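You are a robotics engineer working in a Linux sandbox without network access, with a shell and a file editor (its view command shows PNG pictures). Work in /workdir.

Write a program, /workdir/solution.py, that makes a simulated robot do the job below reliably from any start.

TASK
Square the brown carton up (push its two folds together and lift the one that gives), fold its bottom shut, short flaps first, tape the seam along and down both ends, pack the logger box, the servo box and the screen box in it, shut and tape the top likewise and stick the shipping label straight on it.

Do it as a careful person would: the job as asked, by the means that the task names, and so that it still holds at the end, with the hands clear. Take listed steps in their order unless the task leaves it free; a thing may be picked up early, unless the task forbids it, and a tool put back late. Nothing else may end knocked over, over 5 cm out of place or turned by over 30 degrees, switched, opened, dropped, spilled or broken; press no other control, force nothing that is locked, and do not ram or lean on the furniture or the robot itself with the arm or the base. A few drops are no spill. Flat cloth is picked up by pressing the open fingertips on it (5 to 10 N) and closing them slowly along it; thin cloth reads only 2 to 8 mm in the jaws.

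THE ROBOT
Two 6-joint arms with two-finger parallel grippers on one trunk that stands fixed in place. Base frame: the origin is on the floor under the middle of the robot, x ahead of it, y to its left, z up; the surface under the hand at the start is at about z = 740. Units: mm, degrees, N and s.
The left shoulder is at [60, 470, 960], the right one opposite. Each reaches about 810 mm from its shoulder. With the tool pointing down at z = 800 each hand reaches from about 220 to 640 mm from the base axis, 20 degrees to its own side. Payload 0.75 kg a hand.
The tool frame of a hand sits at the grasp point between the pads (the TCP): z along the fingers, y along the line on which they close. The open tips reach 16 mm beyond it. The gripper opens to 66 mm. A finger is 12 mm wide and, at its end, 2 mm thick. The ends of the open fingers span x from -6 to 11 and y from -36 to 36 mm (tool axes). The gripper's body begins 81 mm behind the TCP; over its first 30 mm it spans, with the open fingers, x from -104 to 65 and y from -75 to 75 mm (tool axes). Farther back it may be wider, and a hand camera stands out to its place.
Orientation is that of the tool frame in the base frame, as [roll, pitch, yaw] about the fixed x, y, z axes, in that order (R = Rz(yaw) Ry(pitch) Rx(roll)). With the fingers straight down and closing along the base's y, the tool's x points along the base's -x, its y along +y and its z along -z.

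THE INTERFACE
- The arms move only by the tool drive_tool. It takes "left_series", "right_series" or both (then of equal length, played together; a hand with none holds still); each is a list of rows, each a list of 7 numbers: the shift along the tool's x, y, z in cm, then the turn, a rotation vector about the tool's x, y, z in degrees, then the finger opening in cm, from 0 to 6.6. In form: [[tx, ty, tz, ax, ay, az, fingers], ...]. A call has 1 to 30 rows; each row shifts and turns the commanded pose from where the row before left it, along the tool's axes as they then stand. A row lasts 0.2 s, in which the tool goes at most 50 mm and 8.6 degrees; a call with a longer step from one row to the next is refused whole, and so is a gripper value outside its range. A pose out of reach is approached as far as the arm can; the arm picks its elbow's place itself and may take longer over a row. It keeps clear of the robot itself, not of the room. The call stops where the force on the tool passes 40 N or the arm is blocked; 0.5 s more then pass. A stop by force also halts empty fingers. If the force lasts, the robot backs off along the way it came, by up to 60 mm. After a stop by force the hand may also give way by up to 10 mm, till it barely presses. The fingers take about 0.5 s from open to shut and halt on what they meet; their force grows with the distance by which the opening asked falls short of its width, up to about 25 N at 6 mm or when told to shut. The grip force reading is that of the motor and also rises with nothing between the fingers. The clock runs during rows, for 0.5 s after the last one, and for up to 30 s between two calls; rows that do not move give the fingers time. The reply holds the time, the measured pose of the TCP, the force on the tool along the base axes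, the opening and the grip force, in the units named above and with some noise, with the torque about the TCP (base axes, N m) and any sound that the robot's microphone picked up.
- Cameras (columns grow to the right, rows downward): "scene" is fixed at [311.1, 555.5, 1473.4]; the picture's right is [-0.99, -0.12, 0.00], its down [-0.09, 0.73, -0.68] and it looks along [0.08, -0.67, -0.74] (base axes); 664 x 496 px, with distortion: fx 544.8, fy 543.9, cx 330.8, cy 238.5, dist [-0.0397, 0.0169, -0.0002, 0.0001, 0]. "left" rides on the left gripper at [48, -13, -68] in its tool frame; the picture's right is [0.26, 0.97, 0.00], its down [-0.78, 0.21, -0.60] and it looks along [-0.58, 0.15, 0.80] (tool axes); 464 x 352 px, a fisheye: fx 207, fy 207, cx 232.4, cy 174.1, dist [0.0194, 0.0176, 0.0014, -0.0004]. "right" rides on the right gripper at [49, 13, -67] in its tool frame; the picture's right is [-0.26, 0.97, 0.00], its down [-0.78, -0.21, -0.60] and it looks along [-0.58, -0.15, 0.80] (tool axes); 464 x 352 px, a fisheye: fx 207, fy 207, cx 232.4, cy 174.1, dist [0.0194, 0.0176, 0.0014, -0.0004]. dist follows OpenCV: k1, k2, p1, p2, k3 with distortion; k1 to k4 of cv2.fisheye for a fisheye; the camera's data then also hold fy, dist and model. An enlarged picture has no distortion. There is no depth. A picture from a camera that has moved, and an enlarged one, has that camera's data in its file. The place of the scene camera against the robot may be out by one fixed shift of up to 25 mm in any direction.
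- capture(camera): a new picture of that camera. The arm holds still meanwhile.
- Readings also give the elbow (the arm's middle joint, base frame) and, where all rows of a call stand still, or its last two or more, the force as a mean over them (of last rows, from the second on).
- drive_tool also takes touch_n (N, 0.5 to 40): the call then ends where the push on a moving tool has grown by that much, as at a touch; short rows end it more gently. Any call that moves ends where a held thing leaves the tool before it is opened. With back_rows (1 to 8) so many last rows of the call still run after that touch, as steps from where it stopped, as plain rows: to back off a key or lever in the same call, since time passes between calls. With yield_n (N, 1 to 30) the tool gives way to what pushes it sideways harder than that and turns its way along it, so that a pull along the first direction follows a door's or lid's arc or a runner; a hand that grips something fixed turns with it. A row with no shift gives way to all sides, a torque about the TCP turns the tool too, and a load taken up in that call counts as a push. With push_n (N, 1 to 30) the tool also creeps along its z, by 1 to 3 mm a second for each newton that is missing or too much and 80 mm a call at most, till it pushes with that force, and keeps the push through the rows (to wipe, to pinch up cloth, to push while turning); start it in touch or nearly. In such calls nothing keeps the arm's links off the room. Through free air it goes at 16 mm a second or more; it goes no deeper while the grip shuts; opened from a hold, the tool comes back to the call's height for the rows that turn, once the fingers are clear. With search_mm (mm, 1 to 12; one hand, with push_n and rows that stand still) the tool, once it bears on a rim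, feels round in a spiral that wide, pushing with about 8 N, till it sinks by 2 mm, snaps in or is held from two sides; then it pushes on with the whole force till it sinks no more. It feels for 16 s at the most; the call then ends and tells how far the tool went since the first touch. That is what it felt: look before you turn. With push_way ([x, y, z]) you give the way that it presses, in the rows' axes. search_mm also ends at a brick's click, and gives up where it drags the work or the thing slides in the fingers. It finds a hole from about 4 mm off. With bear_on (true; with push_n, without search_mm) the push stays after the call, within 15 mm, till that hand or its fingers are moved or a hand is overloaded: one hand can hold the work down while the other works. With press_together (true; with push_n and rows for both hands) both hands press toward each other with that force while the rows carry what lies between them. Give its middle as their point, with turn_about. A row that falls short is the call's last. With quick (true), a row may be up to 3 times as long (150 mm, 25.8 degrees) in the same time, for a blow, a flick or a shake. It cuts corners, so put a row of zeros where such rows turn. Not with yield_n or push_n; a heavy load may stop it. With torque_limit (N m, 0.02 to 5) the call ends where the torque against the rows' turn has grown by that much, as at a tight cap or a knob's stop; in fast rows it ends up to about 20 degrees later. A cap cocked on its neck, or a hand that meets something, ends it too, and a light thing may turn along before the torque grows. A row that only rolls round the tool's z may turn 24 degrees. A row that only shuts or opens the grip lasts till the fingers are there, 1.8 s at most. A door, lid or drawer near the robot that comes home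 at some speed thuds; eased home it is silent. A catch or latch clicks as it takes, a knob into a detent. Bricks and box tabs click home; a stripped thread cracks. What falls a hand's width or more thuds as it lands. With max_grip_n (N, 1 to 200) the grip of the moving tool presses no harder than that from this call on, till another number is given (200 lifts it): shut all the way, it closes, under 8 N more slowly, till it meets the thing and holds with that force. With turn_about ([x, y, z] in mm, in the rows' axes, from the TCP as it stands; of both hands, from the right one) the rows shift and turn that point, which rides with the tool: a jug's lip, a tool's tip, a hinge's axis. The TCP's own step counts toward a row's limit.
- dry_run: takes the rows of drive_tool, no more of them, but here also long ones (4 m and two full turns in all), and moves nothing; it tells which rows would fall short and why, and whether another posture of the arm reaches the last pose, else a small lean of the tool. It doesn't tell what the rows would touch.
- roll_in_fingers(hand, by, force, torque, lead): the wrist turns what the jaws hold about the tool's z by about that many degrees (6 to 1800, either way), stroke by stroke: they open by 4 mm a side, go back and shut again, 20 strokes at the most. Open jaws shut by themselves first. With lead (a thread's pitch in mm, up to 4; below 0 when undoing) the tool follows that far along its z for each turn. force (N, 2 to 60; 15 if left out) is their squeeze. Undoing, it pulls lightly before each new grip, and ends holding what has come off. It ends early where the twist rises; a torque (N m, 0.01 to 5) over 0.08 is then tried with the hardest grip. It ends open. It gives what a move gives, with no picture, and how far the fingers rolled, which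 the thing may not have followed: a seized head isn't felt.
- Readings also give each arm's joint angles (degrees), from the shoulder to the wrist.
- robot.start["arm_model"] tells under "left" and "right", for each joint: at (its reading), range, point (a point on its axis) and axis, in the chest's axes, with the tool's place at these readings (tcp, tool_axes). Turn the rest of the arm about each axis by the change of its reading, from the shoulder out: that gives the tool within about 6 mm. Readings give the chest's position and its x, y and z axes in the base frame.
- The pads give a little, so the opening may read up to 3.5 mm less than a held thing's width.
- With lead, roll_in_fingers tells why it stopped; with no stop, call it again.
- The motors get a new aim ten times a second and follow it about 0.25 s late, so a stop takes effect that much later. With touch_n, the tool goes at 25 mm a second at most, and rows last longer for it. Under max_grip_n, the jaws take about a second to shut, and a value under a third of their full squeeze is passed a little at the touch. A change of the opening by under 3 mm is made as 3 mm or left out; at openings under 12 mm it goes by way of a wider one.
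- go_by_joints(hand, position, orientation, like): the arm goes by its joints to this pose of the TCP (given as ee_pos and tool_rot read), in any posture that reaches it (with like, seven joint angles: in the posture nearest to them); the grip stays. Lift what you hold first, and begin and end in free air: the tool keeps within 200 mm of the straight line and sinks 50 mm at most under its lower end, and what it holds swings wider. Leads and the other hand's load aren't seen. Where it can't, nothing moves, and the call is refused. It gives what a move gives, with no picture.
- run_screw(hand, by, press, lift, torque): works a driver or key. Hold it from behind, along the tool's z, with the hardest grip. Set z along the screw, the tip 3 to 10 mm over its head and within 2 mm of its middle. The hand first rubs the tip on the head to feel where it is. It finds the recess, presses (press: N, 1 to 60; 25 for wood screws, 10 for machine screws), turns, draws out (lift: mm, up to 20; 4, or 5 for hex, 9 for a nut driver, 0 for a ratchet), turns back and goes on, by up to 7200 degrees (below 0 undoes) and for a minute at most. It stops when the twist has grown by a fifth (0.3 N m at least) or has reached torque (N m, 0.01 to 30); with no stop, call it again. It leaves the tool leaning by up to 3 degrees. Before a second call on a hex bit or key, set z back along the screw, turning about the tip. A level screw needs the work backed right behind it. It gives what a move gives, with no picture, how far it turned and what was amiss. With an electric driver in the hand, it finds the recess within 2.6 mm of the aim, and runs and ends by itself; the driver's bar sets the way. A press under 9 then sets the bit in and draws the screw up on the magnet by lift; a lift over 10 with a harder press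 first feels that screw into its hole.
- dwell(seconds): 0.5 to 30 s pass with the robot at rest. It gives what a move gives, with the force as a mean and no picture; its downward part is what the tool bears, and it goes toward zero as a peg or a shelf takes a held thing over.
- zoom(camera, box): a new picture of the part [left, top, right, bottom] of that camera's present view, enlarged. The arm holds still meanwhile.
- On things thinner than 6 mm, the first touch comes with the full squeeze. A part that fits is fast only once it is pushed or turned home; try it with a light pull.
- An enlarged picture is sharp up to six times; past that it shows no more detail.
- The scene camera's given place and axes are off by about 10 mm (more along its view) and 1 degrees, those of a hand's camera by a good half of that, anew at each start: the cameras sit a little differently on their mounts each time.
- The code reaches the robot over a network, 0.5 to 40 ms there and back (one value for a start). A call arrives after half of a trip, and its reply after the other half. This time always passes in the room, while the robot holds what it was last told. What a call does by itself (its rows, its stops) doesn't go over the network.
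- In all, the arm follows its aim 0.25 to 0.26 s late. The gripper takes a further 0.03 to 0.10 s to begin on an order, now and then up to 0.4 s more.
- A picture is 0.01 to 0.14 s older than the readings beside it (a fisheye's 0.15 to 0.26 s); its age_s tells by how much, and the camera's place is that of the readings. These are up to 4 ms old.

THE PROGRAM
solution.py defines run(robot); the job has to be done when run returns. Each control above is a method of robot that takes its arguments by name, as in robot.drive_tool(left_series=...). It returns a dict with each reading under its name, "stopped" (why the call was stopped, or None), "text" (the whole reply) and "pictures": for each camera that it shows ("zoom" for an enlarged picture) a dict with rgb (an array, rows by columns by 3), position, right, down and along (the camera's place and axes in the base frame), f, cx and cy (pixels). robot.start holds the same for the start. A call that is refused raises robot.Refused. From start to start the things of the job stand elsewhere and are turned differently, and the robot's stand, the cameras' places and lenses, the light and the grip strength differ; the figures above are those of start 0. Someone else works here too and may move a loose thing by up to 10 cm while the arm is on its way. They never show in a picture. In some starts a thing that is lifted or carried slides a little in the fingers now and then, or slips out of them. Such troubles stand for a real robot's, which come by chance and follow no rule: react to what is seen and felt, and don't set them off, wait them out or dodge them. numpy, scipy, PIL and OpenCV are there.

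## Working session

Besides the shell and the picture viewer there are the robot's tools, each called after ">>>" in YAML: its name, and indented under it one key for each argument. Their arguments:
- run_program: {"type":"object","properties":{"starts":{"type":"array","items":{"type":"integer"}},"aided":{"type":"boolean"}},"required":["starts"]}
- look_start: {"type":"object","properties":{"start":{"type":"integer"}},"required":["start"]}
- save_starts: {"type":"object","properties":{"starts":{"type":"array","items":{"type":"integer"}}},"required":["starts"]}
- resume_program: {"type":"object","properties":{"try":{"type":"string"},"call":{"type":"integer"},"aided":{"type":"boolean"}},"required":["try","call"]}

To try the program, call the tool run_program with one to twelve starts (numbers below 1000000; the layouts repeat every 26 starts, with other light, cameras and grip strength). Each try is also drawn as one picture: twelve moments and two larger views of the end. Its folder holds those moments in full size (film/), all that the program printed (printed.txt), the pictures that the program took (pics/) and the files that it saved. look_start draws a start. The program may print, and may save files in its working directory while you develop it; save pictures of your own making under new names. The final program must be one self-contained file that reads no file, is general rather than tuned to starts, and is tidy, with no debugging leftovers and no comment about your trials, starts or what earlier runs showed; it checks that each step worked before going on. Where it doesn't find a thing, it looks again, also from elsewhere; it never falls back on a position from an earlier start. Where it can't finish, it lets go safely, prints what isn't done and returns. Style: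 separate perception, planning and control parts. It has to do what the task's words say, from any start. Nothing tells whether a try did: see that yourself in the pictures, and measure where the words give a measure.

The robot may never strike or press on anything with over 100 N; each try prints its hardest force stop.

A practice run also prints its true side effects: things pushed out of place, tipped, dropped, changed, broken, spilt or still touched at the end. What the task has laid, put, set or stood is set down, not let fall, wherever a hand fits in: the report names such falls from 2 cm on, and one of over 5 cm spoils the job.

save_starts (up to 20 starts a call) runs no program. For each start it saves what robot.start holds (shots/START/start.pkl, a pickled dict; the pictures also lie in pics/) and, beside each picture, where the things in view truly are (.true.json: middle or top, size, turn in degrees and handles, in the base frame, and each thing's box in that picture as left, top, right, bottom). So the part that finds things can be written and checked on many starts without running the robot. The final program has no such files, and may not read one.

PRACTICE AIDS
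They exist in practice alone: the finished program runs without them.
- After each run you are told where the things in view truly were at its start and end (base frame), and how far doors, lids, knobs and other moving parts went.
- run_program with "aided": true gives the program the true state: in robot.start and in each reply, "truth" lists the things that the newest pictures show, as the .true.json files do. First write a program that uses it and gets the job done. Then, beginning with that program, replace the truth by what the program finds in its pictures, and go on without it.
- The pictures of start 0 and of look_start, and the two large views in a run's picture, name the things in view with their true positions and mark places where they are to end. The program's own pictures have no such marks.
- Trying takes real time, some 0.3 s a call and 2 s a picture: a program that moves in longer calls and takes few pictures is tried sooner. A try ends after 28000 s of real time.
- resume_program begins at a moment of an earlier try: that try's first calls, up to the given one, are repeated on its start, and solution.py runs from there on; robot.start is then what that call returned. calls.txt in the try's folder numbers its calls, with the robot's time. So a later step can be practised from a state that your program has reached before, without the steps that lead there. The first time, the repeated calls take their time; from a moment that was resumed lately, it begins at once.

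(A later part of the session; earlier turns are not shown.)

```bash
cd /workdir; sed -n 420,914p dev/job2.py
```

```text
                break
        self.show(f'pushed {out}'); self.flaps() #dbg
        self.move({'right': right.goal + Z * 24}, speed=15, relax=False)
        self.show('lifted'); self.flaps() #dbg
        tip = right.pose.at(0, 0, 16)
        hinge = tip - Z * (tip[2] - TABLE - 4.5) - u * np.sqrt(150 ** 2 - (tip[2] - TABLE - 4.5) ** 2)

        def arc(angle, r=142):
            tilt = np.interp(angle, (90, 140), (47, 22))
            return finger(hinge + r * (u * cosd(angle) + Z * sind(angle)), axes(-u * sind(tilt) - Z * cosd(tilt), x=-v))
        def lead(angles):
            for angle in angles:
                right.fix[:3] -= .4 * v * (right.error[:3] @ v)
                self.move({'right': arc(angle)}, speed=50, relax=False)
        self.ease(*SIDES)
        stop = left.pose - Z * 2
        for angle, force in ((18, 12), (28, 9), (40, 4), (52, 0)):
            self.move({'right': arc(angle), 'left': stop}, push={s: (SIGN[s] * force * u, TIP) for s in SIDES}, speed=30, relax=False)
            self.show(angle); self.flaps() #dbg
        lead((66, 80, 95))
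        self.show('upright'); self.flaps() #dbg
        self.move({'left': [stop - u * 15 + Z * 15, stop - u * 140 + Z * 220]})
        lead((108, 120, 130, 138))
        self.show('over'); self.flaps() #dbg
        self.call('dwell', seconds=20)
        self.move({'right': [arc(a, min(143 + (138 - a) * .7, 175)) for a in range(130, 55, -10)]}, speed=60)
        self.move({'right': right.goal + Z * 60})
        carton.state = vec(*(hinge - 110 * u + 12 * v)[:2], carton.state[2], 92)

    def clamp_carry(self, start, end, wall, point, grip, roll):
        """Clamp the carton between the fingertips of both hands on the walls at +-wall, and set it down as end says."""
        up = start.R[2] * cosd(roll) + end.R[2] * sind(roll)
        out = {s: unit(wall) * SIGN[s] * np.sign(end.R[1] @ wall) for s in SIDES}
        grips = {s: finger(point + out[s] * (norm(wall) + 1), axes(-out[s] * cosd(8) - up * sind(8), x=-up)) for s in SIDES}
        hands = lambda carton, gap=0: {s: carton @ (grips[s] + out[s] * gap) for s in SIDES}
        way = [start + Z * 30] + [start.toward(end, k / 8) + Z * (30 + 25 * sind(180 * k / 8)) for k in range(1, 9)]
        press = lambda poses: {s: ([-p.R @ out[s] * 10 for p in poses], TIP) for s in SIDES}
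        for s in SIDES:
            self.enter(s, [hands(start, 45)[s] + Z * 60] + [hands(p)[s] for p in (start, *way, end)], grip)
        self.move(hands(start, 14))
        self.trim(*SIDES)
        self.move(hands(start), speed=30)
        self.move(hands(start), push=press([start]), wait=2)
        self.show('clamped') #dbg
        self.move({s: [hands(p)[s] for p in way] for s in SIDES}, push=press(way), speed=100)
        self.show('up') #dbg
        self.move(hands(end), speed=40)
        self.ease(*SIDES)
        self.move(hands(end))
        self.move(hands(end, 25), speed=80)
        self.move({s: self[s].goal + Z * 90 for s in SIDES})

    def quarter_turn(self, after, *clamping):
        """Turn the carton so that it stands as the model after does, unless it already stands so."""
        before = self.scene['carton']
        if before.level != after.level:
            self.clamp_carry(*clamping)
            self.scene['carton'] = after
            self.locate_carton(before)
        if self.scene['carton'].level != after.level:
            raise Failed('the carton slips back')

    def stand_up(self):
        state, end = self.scene['carton'].state, Pose(desk(TABLE + 120.5).p, UPRIGHT)
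        start = stand(state, TABLE + BOARD) @ Pose(vec(cosd(state[3]), 0, sind(state[3])) * 75)
        self.quarter_turn(standing_carton(UPRIGHT, end.p[2], 0, (*end.p[:2], 0, 90, 0, 0, 0, 0)), start, end, 113.5 * X, vec(0, 0, 25), 66, 45)

    def upend(self):
        self.locate_carton()
        end = stand(TURNING, TABLE + 113.5) @ Pose(R=turn(-90 * X))
        after = standing_carton(turn(-90 * X) @ UPRIGHT, end.p[2], 0, (*TURNING, 90, 90, 90, 90, 90))
        self.quarter_turn(after, self.opening() - Z * 45.5, end, 78.5 * X, vec(0, -20, 22), 46, 15)

    def turn_over(self):
        start = stand(self.scene['carton'].state, TABLE + 113.5) @ Pose(R=turn(-90 * X))
        end = stand(TURNING, TABLE + 47.3) @ Pose(R=turn(180 * X))
        self.quarter_turn(standing_carton(UPRIGHT, end.p[2], 90, (*TURNING, 90, 0, 0, 0, 0)), start, end, 78.5 * X, vec(0, 0, -25), 40, 45)

    def opening(self):
        """Frame in the middle of the upper creases: x toward the far long wall, y along the seam."""
        carton = self.scene['carton']
        return stand(carton.state, carton.level + 45.5)

    def approach(self, paths, grip):
        """Bring the hands to the start of their paths, given in the opening's frame, and see that the carton is still there."""
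        for sure in (SURE, .38, .3):
            for s, path in paths.items():
                self.enter(s, [self.opening() @ p for p in path], grip[s])
            if self.still_there('carton', *paths, doubt=.1, sure=sure):
                return self.opening()
            self.locate_carton()
        raise Failed('the carton does not stay in its place')

    def fold_flaps(self):
        """Fold the short flaps, and the near long flap over them so that it keeps them down."""
        carton = self.scene['carton']
        if carton.state[4] > 33:
            return
        self.carry(desk(self.opening().p[2]), 2.5)
        hand = lambda s, *step: pinch(s, max(0, carton.state[4] - 3), *step)
        top = self.approach({s: [hand(s, 160, 56, 110, 32, 38, 66)] + [hand(s, *p) for p in PINCH] for s in SIDES}, dict.fromkeys(SIDES, 66))
        self.move({s: [top @ hand(s, 160, 56, 70, 32, 38, 66), top @ hand(s, *PINCH[0])] for s in SIDES})
        self.trim(*SIDES)
        for step in PINCH[1:]:
            if not self.follow({s: [top @ hand(s, *step)] for s in SIDES}, speed=60, grip=dict.fromkeys(SIDES, step[5])):
                raise Failed('the short flaps jam')
            if step[0] in (85, 63, 60, 56, 52): self.show(step[0]); self.flaps() #dbg
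        press = lambda angle, lift=0: top @ iron(flap_point(-1, angle, a=25) + Z * lift, 20, 23)
        self.leave_pinch('left', top)
        carton.state[4:] = 40, 85, 0, 85
        self.enter('left', [press(39, 80) + top.R[:, 1] * 130, press(39, 30), press(39), press(90)], 66)
        self.move({'left': [press(39, 30), press(39, 10)]})
        self.trim('left')
        self.move({'left': press(41)}, push={'left': (-7 * Z, SOLE)}, speed=30, relax=False)
        self.show('held'); self.flaps() #dbg
        self.leave_pinch('right', top)
        self.follow({'left': [press(angle) for angle in range(50, 91, 10)]}, speed=60)
        self.show('ironed'); self.flaps() #dbg
        self.call('dwell', seconds=15)
        self.ease('left')
        self.move({'left': [press(70), press(55), press(45, 10), press(45, 60)]}, speed=50)
        self.move({'left': press(45, 100) + top.R[:, 1] * 130})
        carton.state[4:] = 48, 80, 0, 80
        self.locate_carton()
        if carton.state[4] < 33:
            raise Failed('the flaps do not stay down')

    def leave_pinch(self, side, top):
        """Open round the inner finger, lift that clear of both flaps and draw it out along the seam."""
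        arm, out = self[side], SIGN[side] * top.R[:, 1]
        arm.ease()
        opening = np.sign(arm.pose.R[2, 1])
        pose = arm.pose + arm.pose.R[:, 1] * opening * 22 + top.R @ vec(3, 0, 3)
        self.move({side: pose}, grip={side: 56}, speed=50, wait=1)
        pose = pose.turned(-3 * top.R[:, 1], pose.at(0, -28 * opening, 16)) + top.R @ vec(16, 0, 13)
        self.move({side: pose}, speed=60)
        self.trim(side, tol=2, tries=1)
        self.move({side: [pose + out * 80, pose + out * 120 + Z * 10, pose + out * 140 + Z * 95]}, speed=100)

    def carry(self, end, slack=1):
        """Move the carton till its opening is at end: by its far flap while that stands, else between both hands."""
        carton = self.scene['carton']
        for _ in range(4):
            miss, shut = self.opening().minus(end), carton.state[6] > 15
            if max(norm(miss[:3]) / 8, abs(miss[5]) / 3) < (2.5 if shut else slack):
                return
            if shut:
                self.clamp_carry(self.opening() - Z * 45.5, end - Z * 45.5, 78.5 * X, vec(0, 0, 25), 40, 0)
            else:
                self.carry_by_flap(end, 10 if self.scene.known & set(BOXES) else 4)
            carton.state[:3] = flat(end)
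            self.locate_carton()
        raise Failed('the carton does not come to its place')

    def carry_by_flap(self, end, lift):
        arm = self['right']
        path, grasp = plan_carry(self.opening(), end, lift)
        self.park('left')
        top = self.approach({'right': [self.opening().inv() @ p for p in path]}, {'right': 36})
        path, grasp = plan_carry(top, end, lift)
        self.move({'right': path[1] + Z * 45})
        self.trim('right')
        self.move({'right': path[1]}, speed=80)
        self.trim('right')
        self.fingers(5, right=1)
        self.log('pinched', arm.gap, arm.squeeze) #dbg
        arm.load = (.09, grasp.local(-45 * Z))
        self.move({'right': path[2:-1]}, speed=80)
        self.trim('right', free=[Z])
        arm.load = (0, Z)
        self.move({'right': path[-1]}, speed=40)
        self.fingers(right=30)
        self.move({'right': path[-1] + Z * 80}, speed=100)

    def seal(self):
        """Shut the long flaps, tape them, and see that the tape runs all along the seam and down both ends."""
        if self.scene['carton'].state[6] > 75 and self.tape_holds():
            return
        self.carry(bench(self.opening().p[2]))
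        self.shut_long_flaps()
        self.take_gun()
        self.save('gun%d' % self.n) #dbg
        self.tape(50 if self.opening().p[2] > 870 else 42)
        self.return_gun()
        if not self.tape_holds():
            raise Failed('the tape does not stick all along')

    def shut_long_flaps(self):
        """Fold both long flaps down and leave the left hand on them."""
        upright = axes(-Z, x=-Y)
        pin = lambda angle, off=0: finger(flap_point(-1, angle, 55, -50, off), across(40), -2)
        hook = lambda angle, off=0: finger(flap_point(1, angle, 59, 80, off), upright, 18 * upright[0, 1])
        top = self.approach({'left': [pin(45, 20) + Z * 100, pin(45), pin(90), weight(-45, -50)], 'right': [hook(0, 10) + Z * 100, hook(0), hook(45), hook(90)]},
                            {'left': 0, 'right': 36})
        near, far = self.scene['carton'].state[[4, 6]]
        self.move({'left': top @ pin(min(near, 45), 14), 'right': top @ hook(0, 10) + Z * 30})
        self.trim(*SIDES)
        self.follow({'left': [top @ pin(angle) for angle in range(45, 91, 15)]}, speed=40)
        self.move({'left': None}, push={'left': (-8 * Z, TIP)}, wait=1, relax=False)
        self.show('pinned'); self.flaps() #dbg
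        self.move({'right': top @ hook(0, 10)}, speed=60)
        self.follow({'right': [top @ hook(angle) for angle in range(0, 91, 10)]}, speed=50)
        self.move({'right': None}, push={'right': (-8 * Z, TIP)}, wait=1, relax=False)
        self.show('both'); self.flaps() #dbg
        self.ease('left')
        self.move({'left': top @ pin(90, 30)}, speed=60)
        self.move({'left': top @ weight(-120, -50, 25)}, grip={'left': 66}, speed=100)
        self.weigh_down(top, -50)
        self.ease('right')
        self.move({'right': [self['right'].goal + Z * 40, self['right'].goal + Z * 130 + top.R[:, 0] * 90]}, speed=80)
        self.scene['carton'].state[4:] = 90
        self.show('left only'); self.flaps() #dbg
        self.scene.track('carton', self.look_from('right', top.p, 20, 300, 55), doubt=.3)
        self.compare('carton') #dbg

    def weigh_down(self, top, a):
        self.move({'left': top @ weight(-45, a, 15)}, speed=100)
        self.trim('left')
        self.move({'left': top @ weight(-45, a)}, speed=30, relax=False)
        self.move({'left': None}, push={'left': (-20 * Z, RAIL)}, wait=1, relax=False)

    def holds_gun(self):
        return self.gun and 15 < self['right'].gap < 40

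    def gun_place(self):
        return stand(self.scene['tape gun'].state, TABLE + 29)

    def take_gun(self):
        arm = self['right']
        for _ in range(3):
            tilt, skew = plan_gun(self.gun_place(), [*ROOM, *self.scene.blocks('tape gun')])
            self.log('gun grasp', tilt, skew) #dbg
            self.enter('right', [self.gun_place() @ gun_grasp(tilt, skew) + Z * z for z in (110, 0)], 44, bends=[90])
            if self.still_there('tape gun', 'right', doubt=.3):
                break
            self.locate('tape gun', ['right'])
        self.gun_home = self.gun_home or self.gun_place()
        self.gun_grasp, grasp = gun_grasp(tilt, skew), self.gun_place() @ gun_grasp(tilt, skew)
        self.move({'right': grasp + Z * 45})
        self.trim('right')
        self.move({'right': grasp}, speed=50)
        self.trim('right')
        self.fingers(8, most=14, right=0)
        self.show('gripped', 'right'); self.log(arm.squeeze) #dbg
        if not 18 < arm.gap < 28:
            raise Failed('the fingers miss the tape gun')
        self.gun, self.swing = gun_grasp(54).inv(), 54 - tilt
        arm.load = (.33, self.gun.at(25, -5, 0))
        self.move({'right': [self.hanging(self.gun_place(), self.swing) + Z * z for z in (0, 15)]}, speed=40)
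        self.fingers(3, most=200, right=0)
        self.log(arm.squeeze) #dbg
        self.move({'right': grasp + Z * 200}, speed=100)
        self.see_gun()

    def hanging(self, place, angle):
        """The hand over the gun's place when the gun, with its nose on the table, has swung by that angle."""
        return place @ (self.gun_grasp + 190 * vec(1 - cosd(angle), 0, sind(angle)))

    def see_gun(self):
        """Measure how the gun sits in the fingers."""
        arm, view = self['right'], self.look('right')
        view.free = view.field
        gun = Thing(partial(held_gun_shape, view.tool, self.gun), np.zeros(6), (6, 1, 6, 3, 10, 5))
        share = fit([view], [gun], (40, 30, 20, 12, 8, 5, 3, 2), slop=SLOP / 100)[0]
        self.log('  gun', gun.state, 'share', share, 'gap', arm.gap) #dbg
        if share < .4 or not 18 < arm.gap < 28:
            raise Failed('the tape gun is not in the hand')
        self.gun = Pose().nudged(gun.state) @ self.gun
        self.held['right'] = [(*self.gun.at(point), radius) for point, radius in (((38, 9, 0), 60), (ROLLER, 28), ((-135, -17, 0), 25))]
        self.peek() #dbg

    def roll(self, top, *steps, force=0 * Z, speed=50):
        """Lead the gun's roller through (along, height, pitch), pressing with a force given in the opening's axes."""
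        arm = self['right']
        if not self.move({'right': [top @ rolling(*step) @ self.gun.inv() for step in steps]},
                         push={'right': (top.R @ force, self.gun.at(ROLLER))}, speed=speed, relax=not force.any()):
            raise Failed('the tape gun is stopped')
        self.log('roll', vec(*steps[-1]), force, 'e', arm.error[:3] @ top.R, arm.error[3:] @ top.R, 'F', arm.force @ top.R, 'M', arm.moment @ arm.pose.R * 10, 'gap', arm.gap) #dbg

    def hover(self, top, *step):
        """Bring the roller exactly to a place in free air."""
        self.see_gun()
        self.roll(top, step)
        self.trim('right')

    def press_wall(self, top, a, z, pitch, extra=0):
        """Press the roller on an end wall, as hard as the fingers bear; the wrist's torque tells the force."""
        arm, inward, push = self['right'], -np.sign(a) * Y, WALL_FORCE + 1 + extra
        twist = lambda: arm.moment @ arm.pose.R[:, 2] * 1000 / self.gun.at(ROLLER)[0]
        free = twist()
        self.roll(top, (a, z, pitch), speed=30)
        for _ in range(4):
            self.roll(top, (a, z, pitch), (a, z, pitch), force=inward * push)
            missing = min(WALL_FORCE - abs(twist() - free), 10.5 + extra - push)
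            self.log('missing', missing) #dbg
            if missing < .7 or arm.gap > 23.2:
                break
            push += min(missing, 3)
        return inward * push

    def start_tape(self, top, leg):
        """Roll up the far end, and again with more force unless tape is heard to come off the roll."""
        for extra in (0, 1.5, 3):
            self.roll(top, (140, -leg, 84), speed=100)
            self.hover(top, 133, -leg, 84)
            self.roll(top, (125, -3, 84), force=self.press_wall(top, 125, -leg, 84, extra))
            sticks = 'rip' in self.reply['text']
            self.peek() #dbg
            self.roll(top, (132, -3, 84), (132, -3, 84))
            if sticks:
                return
        raise Failed('the tape does not take hold')

    def land_roller(self, top):
        """Set the roller on the far end of the seam, and farther in if it slips off the edge."""
        for a in (104, 92):
            self.roll(top, (a + 28, 26, 79))
            self.hover(top, a, 24, 79)
            self.roll(top, (a, 13.3, 79), (a, 13.3, 79), force=-16 * Z, speed=20)
            _, along, height = top.local((self['right'].pose @ self.gun).at(ROLLER))
            self.log('landed', along, height) #dbg
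            if height > 6 and along < a + 6:
                return
        raise Failed('the roller misses the seam')

    def tape(self, leg):
        """Roll tape up the far end, along the seam and down the near end, while the left hand keeps the carton down."""
        left, top = self['left'], self.opening()
        way = [(162, 20, 78), (140, -leg, 84), (-110, 15, 79), (-130, -leg, 32)]
        self.enter('right', [top @ rolling(*step) @ self.gun.inv() for step in way], bends=[90])
        self.start_tape(top, leg)
        self.land_roller(top)
        self.roll(top, (45, 13.3, 79), force=-16 * Z)
        self.peek() #dbg
        left.ease()
        self.move({'left': top @ weight(-45, -50, 25)}, speed=50)
        self.move({'left': [top @ weight(-165, -50, 30), top @ weight(-165, 40, 30)]}, speed=120)
        self.roll(top, (-100, 13.3, 79), force=-16 * Z)
        self.weigh_down(top, 40)
        self.see_gun()
        self.roll(top, (-112, 13.3, 79), force=-16 * Z, speed=25)
        self.peek() #dbg
        self.roll(top, (-108, 24, 79), (-108, 24, 79), (-134, 20, 55), (-136, 5, 32))
        self.hover(top, -133, -4, 32)
        force = self.press_wall(top, -125, -4, 32)
        self.peek() #dbg
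        self.roll(top, (-125, 10 - leg, 32), force=force)
        self.peek() #dbg
        for pitch in (46, 52, 58, 64):
            self.roll(top, (-125, 10 - leg, pitch), force=force * .7)
            if 'snap' in self.reply['text']:
                break
        self.roll(top, (-128, 10 - leg, 50), (-145, 15 - leg, 48), (-150, 70, 55), speed=100)
        left.ease()
        self.move({'left': top @ weight(-45, 40, 70)}, speed=100)
        self.park('left')

    def tape_holds(self):
        top = self.opening()
        way, far = atand(top.R[1, 1], top.R[0, 1]), top.at(0, 113, -20)
        views = self.look_from('right', far, way + 134, 250, 32, -25) or self.look_from('right', far, way + 120, 280, 50, -25)
        views += self.look_from('left', top.at(0, -60, -10), way - 15, 320, 45) + self.look_from('left', top.p, way - 60, 300, 55)
        placed = self.scene.track('carton', views, WIDE, doubt=.3)
        seen = taped(views, self.opening())
        self.log('tape', ''.join('?#.'[int(k)] for k in seen[::5]), len(views), self.scene['carton'].share) #dbg
        near, seam, far = seen[25:48], seen[60:-60], seen[-48:-25]
        return placed and min(near.mean(), seam.mean()) > .6 and np.mean(far < 0) < .2 and np.sum(seam < 0) < 13

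    def return_gun(self):
        arm, descent = self['right'], lambda place: [place @ self.gun_grasp + Z * z for z in (200, 0)]
        home = max((self.gun_place().toward(self.gun_home, share) for share in (1, .5, 0)),
                   key=lambda place: min(10, posture('right', descent(place), bends=[90])[0]))
        hanging = partial(self.hanging, home)
        self.enter('right', descent(home), bends=[90])
        if self.holds_gun():
            self.move({'right': hanging(self.swing) + Z * 15}, speed=100)
            self.trim('right')
        if self.holds_gun():
            self.move({'right': [hanging(self.swing * k / 2) for k in (2, 1, 0)]}, speed=40)
        arm.load, self.held['right'], self.gun = (0, Z), (), None
        self.move({'right': None})
        self.fingers(right=44)
        self.move({'right': hanging(0) + Z * max(130, arm.goal.p[2] - hanging(0).p[2])}, speed=100)
        self.scene['tape gun'].state = flat(home)
        if not self.scene.track('tape gun', [self.look('right')], WIDE):
            self.locate('tape gun')
        self.compare('tape gun') #dbg

    def pack(self, name):
        plan = lambda: not self.fallen(name) and plan_packing(name, self.box(name), self.opening(), self.scene.blocks(name, 'carton'))
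        self.carry(desk(self.opening().p[2]), 2.5)
        for _ in range(4):
            if not (way := plan()):
                self.stage(lambda n: n == name and not plan(), WORK)
                continue
            placed = self.carry_box(name, way)
            if self.in_carton(name, way) or (placed and not self.scene.find(name, self.look_over())):
                self.scene.known.discard(name)
                return
            self.locate(name)
        raise Failed(f'the {name} does not go into the carton')

    def in_carton(self, name, way):
        """Whether the hand sees the box where it was to be put."""
        box = lying_box(name, flat(way.end), way.end.p[2] - way.size[2] / 2)
        share = fit([self.look(way.side)], [box], (10, 6, 4, 3, 2), around=[self.scene['carton']], doubt=.5)[0]
        self.log('  in carton', box.state - flat(way.end), share); self.compare(name); self.flaps() #dbg
        return share > .3

    def take_label(self):
        self.park('left')
        self.locate('label', ['right'])
        self.compare('label') #dbg
        end = stand(self.scene['label'].state, TABLE + 75) @ Pose(-40 * X)
        skew = plan_label(end, [*ROOM, *self.scene.blocks('label')])
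        grasp = lambda back=0, z=0: end @ label_grasp(skew, 13, back, z)
        self.log('skew', skew) #dbg
        self.enter('right', [grasp(30, 60), grasp(), grasp(0, 100)], 24)
        self.move({'right': grasp(30)})
        self.trim('right')
        self.move({'right': grasp()}, speed=40)
        self.trim('right')
        self.fingers(5, right=0)
        self.label = label_grasp(skew).inv()
        self.move({'right': [grasp(0, 12), grasp(20, 60), grasp(40, 110)]}, speed=60)

    def see_label(self, frame):
        """Shift, turn and droop of the label against this frame, as the left hand sees them together with the carton; or None."""
        for way in (-70, -40):
            views = self.look_from('left', frame.at(40, 0, -10), way, 260, 52)
            label = Thing(partial(loose_label_shape, frame), (0, 0, 0, 10, 5), (5, 5, 6, 15, 10))
            self.scene.track('carton', views, doubt=.1)
            share = fit(views, [label], WIDE, slop=SLOP / 100)[0]
            self.log('  label', label.state, 'share', share) #dbg
            if share > SURE:
                return label.state

    def dab(self, x, a):
        """Press a point of the label with the left fingertips."""
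        left, top = self['left'], self.opening()
        left.ease()
        if left.pose.p[2] < top.p[2] + 30:
            self.move({'left': left.goal + Z * 15}, speed=60)
        self.move({'left': top @ dabbing(x, a, 12)}, speed=80)
        self.trim('left', tries=1)
        self.move({'left': top @ dabbing(x, a)}, push={'left': (-9 * Z, TIP)}, speed=30, wait=3, relax=False)

    def lay_label(self):
        """Lay the label's free end on the carton, press it there and let go of the other."""
        self.locate_carton()
        self.carry(bench(self.opening().p[2]))
        if not self.label:
            self.take_label()
        lay = lambda *step: self.opening() @ laying(*step) @ self.label.inv()
        way = [(-32, 50, 10), (-34, 38, 12), (-38, 22, 20), (-41, 10, 25)]
        self.held['right'] = [(*self.label.at(45, 0, -10), 55)]
        self.enter('right', [lay(-32, 90, 10)] + [lay(*step) for step in way])
        self.held['right'] = ()
        self.move({'right': lay(-32, 60, 10)}, speed=40)
        self.trim('right')
        seen = self.see_label(self['right'].pose @ self.label)
        self.label = None if seen is None else self.label @ stand(seen, 0)
        if not self.label:
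            raise Failed('the label is not in the hand')
        for step in way:
            self.move({'right': lay(*step)}, speed=40)
            self.trim('right', tries=1)
        self.enter('left', [self.opening() @ dabbing(0, a, z) for a, z in ((50, 80), (38, 0), (-38, 0))], 0)
        self.dab(0, 38)
        self.dab(0, 8)
        self.move({'right': lay(-41, 12, 25)}, grip={'right': 10}, wait=3)
        self.move({'right': [lay(-64, 12, 25), lay(-70, 30, 25)]}, speed=30)
        self.move({'right': lay(-80, 100, 25)}, speed=80)
        self.label = None

    def press_label(self):
        """Press the label down all over, and see that it lies flat and straight."""
        top = self.opening()
        self.park('right')
        if self['left'].pose.p[2] > top.p[2] + 30:
            self.enter('left', [top @ dabbing(0, a, z) for a, z in ((0, 80), (38, 0), (-38, 0))], 0)
        for x, a in ((0, -38), (-26, -45), (26, -45), (26, 0), (26, 45), (-26, 45), (-26, 0)):
            self.dab(x, a)
        self.ease('left')
        self.move({'left': [self['left'].goal + Z * 15, top @ dabbing(-60, 0, 110)]})
        seen = self.see_label(top @ laying(-40, 0, 0))
        self.label_truth(top) #dbg
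        if seen is None or np.abs(seen[2:]).max() > 8:
            raise Failed('the label does not lie flat and straight')
        self.park('left', aside=500)


def run(robot):
    undone = Job(robot).work()
    print('Not done: ' + '; '.join(undone) if undone else 'The carton is packed, taped and labelled.')
```

```bash
cd /workdir; cat dev/core.py dev/plan.py
```

```text
"""geometry, kinematics, low-level control"""
import re
import numpy as np
from contextlib import suppress
from scipy.spatial.transform import Rotation

SIDES = ('left', 'right')
X, Y, Z = np.eye(3)
TABLE = 740.0
TIP = 16 * Z


def vec(*a):
    return np.array(a, float)


def unit(v):
    return np.asarray(v, float) / np.linalg.norm(v)


def norm(v):
    return float(np.linalg.norm(v))


def sind(a):
    return np.sin(np.radians(a))


def cosd(a):
    return np.cos(np.radians(a))


def atand(y, x):
    return np.degrees(np.arctan2(y, x))


def wrap(a, period=360):
    return (a + period / 2) % period - period / 2


def cross(a, b):
    return np.array([a[1] * b[2] - a[2] * b[1], a[2] * b[0] - a[0] * b[2], a[0] * b[1] - a[1] * b[0]])


def turn(v):
    """Rotation matrix of a rotation vector in degrees."""
    a = norm(v)
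    if a < 1e-9:
        return np.eye(3)
    x, y, z = v / a
    k = np.array([[0, -z, y], [z, 0, -x], [-y, x, 0]])
    return np.eye(3) + sind(a) * k + (1 - cosd(a)) * k @ k


def rotvec(R):
    return Rotation.from_matrix(R).as_rotvec(degrees=True)


def axes(z, x=None, y=None):
    """Right-handed axes with this z, and x or y as near to the given one as can be."""
    z = unit(z)
    y = unit(cross(z, x)) if y is None else unit(y - z * (y @ z))
    return np.c_[cross(y, z), y, z]


class Pose:
    def __init__(self, p=(0, 0, 0), R=np.eye(3)):
        self.p, self.R = np.array(p, float), R

    def __matmul__(self, other):
        return Pose(self.at(other.p), self.R @ other.R)

    def __add__(self, shift):
        return Pose(self.p + shift, self.R)

    def __sub__(self, shift):
        return Pose(self.p - shift, self.R)

    def inv(self):
        return Pose(-self.p @ self.R, self.R.T)

    def at(self, *point):
        return np.array(point if len(point) == 3 else point[0], float) @ self.R.T + self.p

    def local(self, point):
        return (point - self.p) @ self.R

    def nudged(self, d):
        return Pose(self.p + d[:3], turn(d[3:]) @ self.R)

    def minus(self, other):
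        return np.r_[self.p - other.p, rotvec(self.R @ other.R.T)]

    def turned(self, v, about):
        R = turn(v)
        return Pose(about + R @ (self.p - about), R @ self.R)

    def toward(self, other, share):
        return self.nudged(other.minus(self) * share)


UPPER, FORE, HAND = np.hypot(300, 60), 300.0, 199.7
LIMITS = np.array([[-175, -104, 2, -175, -105, -175], [175, 70, 178, 175, 126, 175]], float)
TOOL_AXES = np.array([[0, 0, 1], [0, 1, 0], [-1, 0, 0.]])
WRIST = np.array([(20, 43, -127, 194), (20, -43, -127, 194), (0, 0, -HAND, 178)])
SIGN = {'left': 1, 'right': -1}


def shoulder(side):
    return vec(60, 470 * SIGN[side], 960)


def chain(side, q):
    """Tool pose, and a point and the direction of each joint's axis."""
    s, S = SIGN[side], shoulder(side)
    upper = turn(-s * q[0] * Z) @ turn(q[1] * Y)
    elbow = S + upper @ vec(60, 0, 300)
    fore = upper @ turn((q[2] - 90) * Y)
    wrist = elbow + fore[:, 0] * FORE
    hand = fore @ turn(-s * q[3] * X) @ turn(q[4] * Y)
    tool = Pose(wrist + hand[:, 0] * HAND, hand @ turn(-s * q[5] * X) @ TOOL_AXES)
    return (tool, np.array([S, S, elbow, wrist, wrist, wrist]),
            np.array([-s * Z, upper[:, 1], upper[:, 1], -s * fore[:, 0], hand[:, 1], -s * hand[:, 0]]))


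def fk(side, q):
    return chain(side, q)[0]


def ik(side, pose, near=None, margin=0, by_bend=False):
    """Joint angles for a pose (the wrist's posture nearest to near), or None."""
    s = SIGN[side]
    w = pose.p - pose.R[:, 2] * HAND - shoulder(side)
    d = norm(w)
    if not 60 < d < UPPER + FORE - 1:
        return None
    azimuth, rise = atand(w[1], w[0]), atand(w[2], np.hypot(w[0], w[1]))
    upper = rise + np.degrees(np.arccos((UPPER ** 2 + d * d - FORE ** 2) / (2 * UPPER * d)))
    fore = rise - np.degrees(np.arccos((FORE ** 2 + d * d - UPPER ** 2) / (2 * FORE * d)))
    q2 = atand(300, 60) - upper
    T = (turn(azimuth * Z) @ turn(-fore * Y)).T @ pose.R
    z, found = T[:, 2], []
    for flip in (1, -1):
        bend = flip * np.degrees(np.arccos(np.clip(z[0], -1, 1)))
        roll = atand(flip * z[1], -flip * z[2])
        rest = (turn(roll * X) @ turn(bend * Y)).T @ T
        found.append(vec(-s * azimuth, q2, 90 - fore - q2, -s * roll, bend, -s * atand(rest[2, 1], rest[1, 1])))
    q = found[0] if near is None else min(found, key=lambda q: np.abs(wrap(q - near))[[4] if by_bend else [3, 4, 5]].sum())
    if margin is None or (np.all(q > LIMITS[0] + margin) and np.all(q < LIMITS[1] - margin)):
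        return q
    return None


def weight_torques(side, q, load=(0, Z)):
    tool, points, dirs = chain(side, q)
    S, elbow, wrist = points[1:4]
    parts = [(.8, (S + elbow) / 2, 1), (.8, elbow + (wrist - elbow) * .61, 2), (.85, tool.at(0, 0, -107), 5),
             (load[0], tool.at(load[1]), 5)]
    tau = np.zeros(6)
    for mass, centre, last in parts:
        arm = (centre - points) / 1000
        tau[:last + 1] += (9.81 * mass * (dirs[:, 1] * arm[:, 0] - dirs[:, 0] * arm[:, 1]))[:last + 1]
    return tau


def filled(poses):
    """The path through these poses in short steps."""
    path = poses[:1]
    for a, b in zip(poses, poses[1:]):
        d = b.minus(a)
        n = int(max(norm(d[:3]) / 50, norm(d[3:]) / 12)) + 1
        path += [a.nudged(d * k / n) for k in range(1, n + 1)]
    return path


def posture(side, poses, now=None, bends=(90, -90)):
    """(room to the joints' ends and to a straight wrist, joint angles along it) for the wrist posture that suits a path best."""
    found, poses = [], filled(poses)
    for near in [vec(0, 0, 0, 0, bend, 0) for bend in bends] if now is None else [now]:
        room, path = 60, []
        for pose in poses:
            q = ik(side, pose, path[-1] if path else near, None, by_bend=not path and now is None)
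            if q is None:
                room = -360
                break
            step = np.abs(q - path[-1]).max() if path else 0
            trunk = (np.linalg.norm(pose.at(WRIST[:, :3]) - vec(58, 488 * SIGN[side], 914), axis=1) - WRIST[:, 3]).min()
            path.append(q)
            bend = max(0, q[4] * np.sign(path[0][4]))
            room = min(room, *(q - LIMITS[0]), *((LIMITS[1] - q) * (1, 3, 1, 1, 1, 1)), 2 * (q[2] - 20), 70 - step, trunk, 4 + bend * 1.2)
        found.append((room - .02 * np.abs([q[3:] for q in path] or 0).mean(), path))
    return max(found, key=lambda f: f[0])


SAG, GIVE = vec(0, .137, .125, .68, .32, 5.5), vec(.73, .17, .15, .62, .31, 5.5)
DRAG, DRAG_LOAD = vec(.13, .2, .5, .2, .3, .2), vec(0, .09, 0, 0, 0, 0)


class Failed(Exception):
    pass


class Arm:
    """What is known of one arm. Poses are true ones: the readings corrected by the errors of its joints and of its base."""

    def __init__(self, side, reading):
        self.side = side
        self.errors = np.zeros(11)
        self.load = (0, Z)
        self.grip = 66.0
        self.read(reading)
        self.settle()

    def read(self, r):
        s = self.side
        self.reading = Pose(r[s + '_ee_pos'], Rotation.from_euler('xyz', r[s + '_tool_rot'], degrees=True).as_matrix())
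        joints = np.delete(np.array(r[s + '_joint angles'], float), 2)
        q = ik(s, self.reading, joints, None)
        self.q = joints if q is None or np.abs(q - joints).max() > 3 else q
        self.force = np.array(r[s + '_contact_force'], float)
        self.moment = np.array(r[s + '_moment'], float)
        self.gap, self.squeeze = r[s + '_finger_gap'], r[s + '_grasp_force']

    @property
    def offset(self):
        return self.errors[:6]

    @property
    def base(self):
        return Pose().turned(vec(*self.errors[9:], 0), shoulder(self.side)) + self.errors[6:9]

    @property
    def pose(self):
        return self.base @ fk(self.side, self.q + self.offset)

    @property
    def error(self):
        return self.pose.minus(self.goal)

    def settle(self):
        """After a stop the arm hangs under the robot's command by its weight alone."""
        self.goal, self.aim, self.lead, self.strain = self.pose, self.q, np.zeros(6), np.zeros(9)
        self.sent = fk(self.side, self.q - SAG * weight_torques(self.side, self.q, self.load))
        self.ease()

    def ease(self):
        """Have the next move drop the correction and the push."""
        self.fix, self.push = np.zeros(6), (np.zeros(3), TIP)

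    def command(self, goal, strain, near, lead):
        """Joint target, friction lead and the pose to command so that the tool truly comes to goal; strain is a correction and a force."""
        q = ik(self.side, self.base.inv() @ goal.nudged(strain[:6]), near, None)
        if q is None or np.abs(q - near).max() > (100 if abs(q[4]) > 15 else 200) or np.any((q - self.offset - LIMITS[0]) * (LIMITS[1] - q + self.offset) < 0):
            raise Failed(f'the {self.side} hand cannot reach {goal.p.round()}')
        q = q - self.offset
        tau = weight_torques(self.side, q, self.load)
        drag = DRAG + DRAG_LOAD * np.abs(tau)
        lead = np.zeros(6) if lead is None else np.clip(lead + 8 * (q - near), -drag, drag)
        tool, points, dirs = chain(self.side, q)
        press = np.cross(dirs, tool.at(self.push[1]) - points) @ strain[6:] / 1000
        return q, lead, fk(self.side, q - SAG * tau + GIVE * press + lead)


class Control:
    def __init__(self, robot):
        self.robot = robot
        self.arms = {s: Arm(s, robot.start) for s in SIDES}
        self.reply = robot.start

    def __getitem__(self, side):
        return self.arms[side]

    def call(self, name, **args):
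        try:
            reply = getattr(self.robot, name)(**args)
        except self.robot.Refused as refusal:
            raise Failed(f'the robot refuses a move: {refusal}')
        if 'left_ee_pos' in reply:
            self.reply = reply
            for arm in self.arms.values():
                arm.read(reply)
        return reply

    def jump(self, side, end, gently=False):
        """Go to these joint angles through free air: by the robot's own way, or gently by rows along a straight line of the joints."""
        arm = self[side]
        arm.ease()
        arm.strain = np.zeros(9)
        start, goal = arm.q + arm.offset, arm.base @ fk(side, end)
        if not (gently and min(start[4] * np.sign(end[4]), abs(end[4])) > 8):
            q, _, sent = arm.command(goal, arm.strain, end, None)
            with suppress(Failed):
                stopped = self.call('go_by_joints', hand=side, position=sent.p.tolist(), like=np.insert(q, 2, 0).tolist(),
                                    orientation=Rotation.from_matrix(sent.R).as_euler('xyz', degrees=True).tolist())['stopped']
                arm.goal, arm.aim, arm.sent, arm.lead = goal, q, sent, np.zeros(6)
                for s in SIDES:
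                    if stopped and (s == side or f'({s} hand)' in stopped):
                        self[s].settle()
                return not stopped
        shares = np.linspace(0, 180, int(np.max(np.abs(end - start) / (3, 3, 4, 5, 5, 5))) + 3)[1:]
        return self.move({side: [arm.base @ fk(side, start + (end - start) * (1 - cosd(t)) / 2) for t in shares]}, speed=400, spin=90)

    def move(self, paths, speed=150, spin=30, grip={}, push={}, wait=0, relax=True, **options):
        """Move the hands together through their lists of poses; False if the robot stopped on the way.

        push gives a hand's force (one, or one for each pose) and the point of the tool at which it acts."""
        paths = {s: p if isinstance(p, list) else [p] for s, p in paths.items()}
        count = max(map(len, paths.values()))
        goals = {s: [(self[s].goal, self[s].strain)] for s in paths}
        for i in range(count):
            ends = {s: (p[min(i, len(p) - 1)] or goals[s][-1][0], np.r_[self[s].fix, np.broadcast_to(push.get(s, self[s].push)[0], (count, 3))[i]])
                    for s, p in paths.items()}
            steps = [ends[s][0].minus(goals[s][-1][0]) + (ends[s][1] - goals[s][-1][1])[:6] for s in paths]
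            n = int(np.ceil(max(max(norm(d[:3]) / speed, norm(d[3:]) / spin, .01) for d in steps) * 5 - 1e-6))
            for s in paths:
                (pose, before), (end, after) = goals[s][-1], ends[s]
                goals[s] += [(pose.toward(end, k / n), before + (after - before) * k / n) for k in range(1, n + 1)]
        plan = {}
        for s in paths:
            arm = self[s]
            arm.grip, arm.strain = grip.get(s, arm.grip), goals[s][-1][1]
            arm.push = (arm.strain[6:], push.get(s, arm.push)[1])
            plan[s] = [(arm.goal, arm.aim, arm.lead, arm.sent)]
            for goal, strain in goals[s][1:] + goals[s][-1:] * (wait + relax):
                plan[s].append((goal, *arm.command(goal, strain, *plan[s][-1][1:3])))
            if relax:
                plan[s].append((goal, *arm.command(goal, strain, plan[s][-1][1], None)))
        return self.play(plan, options)

    def play(self, plan, options, tries=3):
        """Send each hand's list of (goal, joints, lead, command), which begins with its present state."""
        lists = list(plan.values())
        for i in reversed(range(1, len(lists[0]))):
            steps = [rows[i][3].minus(rows[i - 1][3]) for rows in lists]
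            n = int(max(max(norm(d[:3]) / 45, norm(d[3:]) / 8) for d in steps)) + 1
            for rows in lists:
                rows[i:i] = [(*rows[i][:3], rows[i - 1][3].toward(rows[i][3], k / n)) for k in range(1, n)]
        for first in range(0, len(lists[0]) - 1, 30):
            part = {s: rows[first:first + 31] for s, rows in plan.items()}
            series = {s + '_series': [[*(a[3].local(b[3].p) / 10).tolist(), *rotvec(a[3].R.T @ b[3].R).tolist(), self[s].grip / 10]
                                      for a, b in zip(rows, rows[1:])] for s, rows in part.items()}
            before = {s: self[s].reading for s in SIDES}
            reply = self.call('drive_tool', **series, **options)
            stopped, last = reply['stopped'] or '', len(series[next(iter(series))])
            short = [s for s in part if f'{s} hand out of reach' in reply['text']]
            row = min(last, int(found[1])) if (found := re.search(r'in row (\d+)', stopped)) else last
            for s, rows in part.items():
                arm = self[s]
                arm.goal, arm.aim, arm.lead, arm.sent = rows[row]
                if s in short:
                    arm.goal, arm.aim, arm.sent = arm.pose, arm.q, arm.sent.nudged(arm.error)
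            halted = [s for s in SIDES if f'({s} hand)' in stopped] or list(part)
            if 'left the tool' in stopped and tries:
                for s in halted:
                    self[s].sent = before[s].nudged(part[s][row - 1][3].minus(part[s][0][3])) if s in part else before[s]
                rest = {s: [(*rows[first + row][:3], self[s].sent)] + rows[first + row:] for s, rows in plan.items()}
                return self.play(rest, options, tries - 1)
            for s in {*halted, *part} if stopped else ():
                self[s].settle()
            if stopped or short:
                return False
        return True

    def trim(self, *sides, tol=1.2, free=(), tries=3):
        """Correct what is left between the hands and their goals, but for the free directions."""
        for _ in range(tries):
            off = []
            for s in sides:
                e = self[s].error
                for d in free:
                    e[:3] -= d * (e[:3] @ d)
                if norm(e[:3]) > tol or norm(e[3:]) > max(1, tol / 2):
                    self[s].fix = np.clip(self[s].fix - .8 * np.clip(e, -10, 10), -25, 25)
                    off.append(s)
            if not off or not self.move({s: None for s in off}):
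                break

    def follow(self, paths, gain=.7, most=30, **options):
        """Go through the poses one by one against a load, making up for what the arms give way."""
        for poses in zip(*paths.values()):
            if not self.move(dict(zip(paths, poses)), relax=False, **options):
                return False
            for s in paths:
                self[s].fix[:3] = np.clip(self[s].fix[:3] - gain * self[s].error[:3], -most, most)
        return True
from core import *

HAND_BALLS = np.array([(0, 30, 0, 18), (0, -30, 0, 18), (0, 0, 0, 18), (0, 32, -45, 32), (0, -32, -45, 32), (0, 55, -90, 28), (0, -55, -90, 28),
                       (0, 0, -90, 35), (-88, 0, -122, 40), (-45, 0, -125, 30), (45, 0, -88, 32), (0, 0, -150, 42), (0, 0, -200, 45)], float)


FINGER = np.array([(x, y, z) for xs, ys, z in (((-4, 9), (0, 2), 16), ((-10, 14), (1, 8), 1), ((-15, 18), (1, 14), -14), ((-21, 23), (2, 20), -29),
                                               ((-28, 28), (4, 28), -52)) for x in xs for y in ys], float)
BODY = np.array([(x, y, z) for xs, ys, zs in (((-8, 8), range(-75, 76, 25), (-71,)), ((-22, 22), range(-75, 76, 25), (-83, -106)),
                                              ((42, 65), (-24, 0, 24), (-76, -100)), ((-104, -80, -55), (-25, 0, 25), (-92,)),
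                                              ((-116, -72), (-25, 0, 25), (-125, -146)), ((-35, 30), (-28, 28), (-150, -200)))
                 for x in xs for y in ys for z in zs], float)


def hand_points(pose, gap):
    """Points on the outline of a hand, as balls without a radius."""
    one = FINGER + Y * gap / 2
    points = pose.at(np.vstack([one, one * vec(1, -1, 1), BODY]))
    return np.c_[points, np.zeros(len(points))]


def balls(side, q, held=()):
    """Balls (x, y, z, radius) that cover the hand, what it holds and the arm."""
    tool, points, _ = chain(side, q)
    S, elbow, wrist = points[1:4]
    hand = np.vstack([HAND_BALLS, *held])
    arm = [(*(wrist + (elbow - wrist) * t), 42) for t in (.2, .4, .6, .8, 1)] + [(*(elbow + (S - elbow) * t), 48) for t in (.2, .4)]
    return np.vstack([np.c_[tool.at(hand[:, :3]), hand[:, 3]], arm])


def depth(points, block):
    """Distance of points from a block (pose, half size); below zero inside it."""
    d = np.abs(block[0].local(points)) - block[1]
    return np.linalg.norm(np.maximum(d, 0), axis=1) + np.minimum(d.max(1), 0)


def clearance(mine, blocks, other=None):
    gaps = [(depth(mine[:, :3], b) - mine[:, 3]).min() for b in blocks]
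    if other is not None:
        gaps.append((np.linalg.norm(mine[:, None, :3] - other[:, :3], axis=2) - mine[:, 3:] - other[:, 3]).min())
    return min(gaps)


def route(side, start, end, blocks, other, held=(), margin=30):
    """Joint angles to pass through from start to end, clear of the blocks and of the other arm's balls."""
    room = lambda q: clearance(balls(side, q, held), blocks, other)
    weights = vec(3, 2.5, 2, 1, 1, .6)
    far = lambda a, b: norm((a - b) * weights)
    usable = lambda q: q[2] > 40 and room(q) > margin and ik(side, fk(side, q), q) is not None and norm(ik(side, fk(side, q), q) - q) < 1
    tight = [(q, room(q) - 2) for q in (start, end)]

    def free(a, b):
        shares = np.linspace(0, 1, int(far(a, b) / 12) + 3)[1:-1]
        for t in sorted(shares, key=lambda t: abs(t - .5) % .25):
            q = a + (b - a) * t
            if room(q) < min(margin, *(least + far(q, at) / 3 for at, least in tight)):
                return False
        return True

    if free(start, end):
        return [end]
    rng, found = np.random.default_rng(0), []
    for n in range(1500):
        shares = np.sort(rng.uniform(-.1, 1.1, 1 + (n > 300)))
        vias = [np.clip(start + (end - start) * t + rng.normal(size=6) * min(45, 15 + n / 10), LIMITS[0] + 8, LIMITS[1] - 8) for t in shares]
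        path = [start, *vias, end]
        length = sum(far(a, b) for a, b in zip(path, path[1:]))
        if all(length < f[0] for f in found) and all(map(usable, vias)) and all(free(a, b) for a, b in zip(path, path[1:])):
            found.append((length, path[1:]))
        if found and n > 120:
            return found[-1][1]
    raise Failed(f'there is no free way for the {side} arm')


def hops(side, start, end):
    """A straight way of the joints, split till the tool keeps near a straight line in each part."""
    a, b = fk(side, start).p, fk(side, end).p
    between = [(fk(side, start + (end - start) * t).p, a + (b - a) * t) for t in (.25, .5, .75)]
    if all(norm(p - line) < 110 and p[2] > min(a[2], b[2]) - 25 for p, line in between) and np.abs(end - start).max() < 150:
        return [end]
    middle = (start + end) / 2
    return hops(side, start, middle) + hops(side, middle, end)


ROOM = [(Pose((500, 0, TABLE - 100)), vec(1000, 1500, 100)), (Pose((-140, 0, 733)), vec(300, 700, 100)),
        (Pose((1040, 0, 900)), vec(300, 1500, 250))]
```

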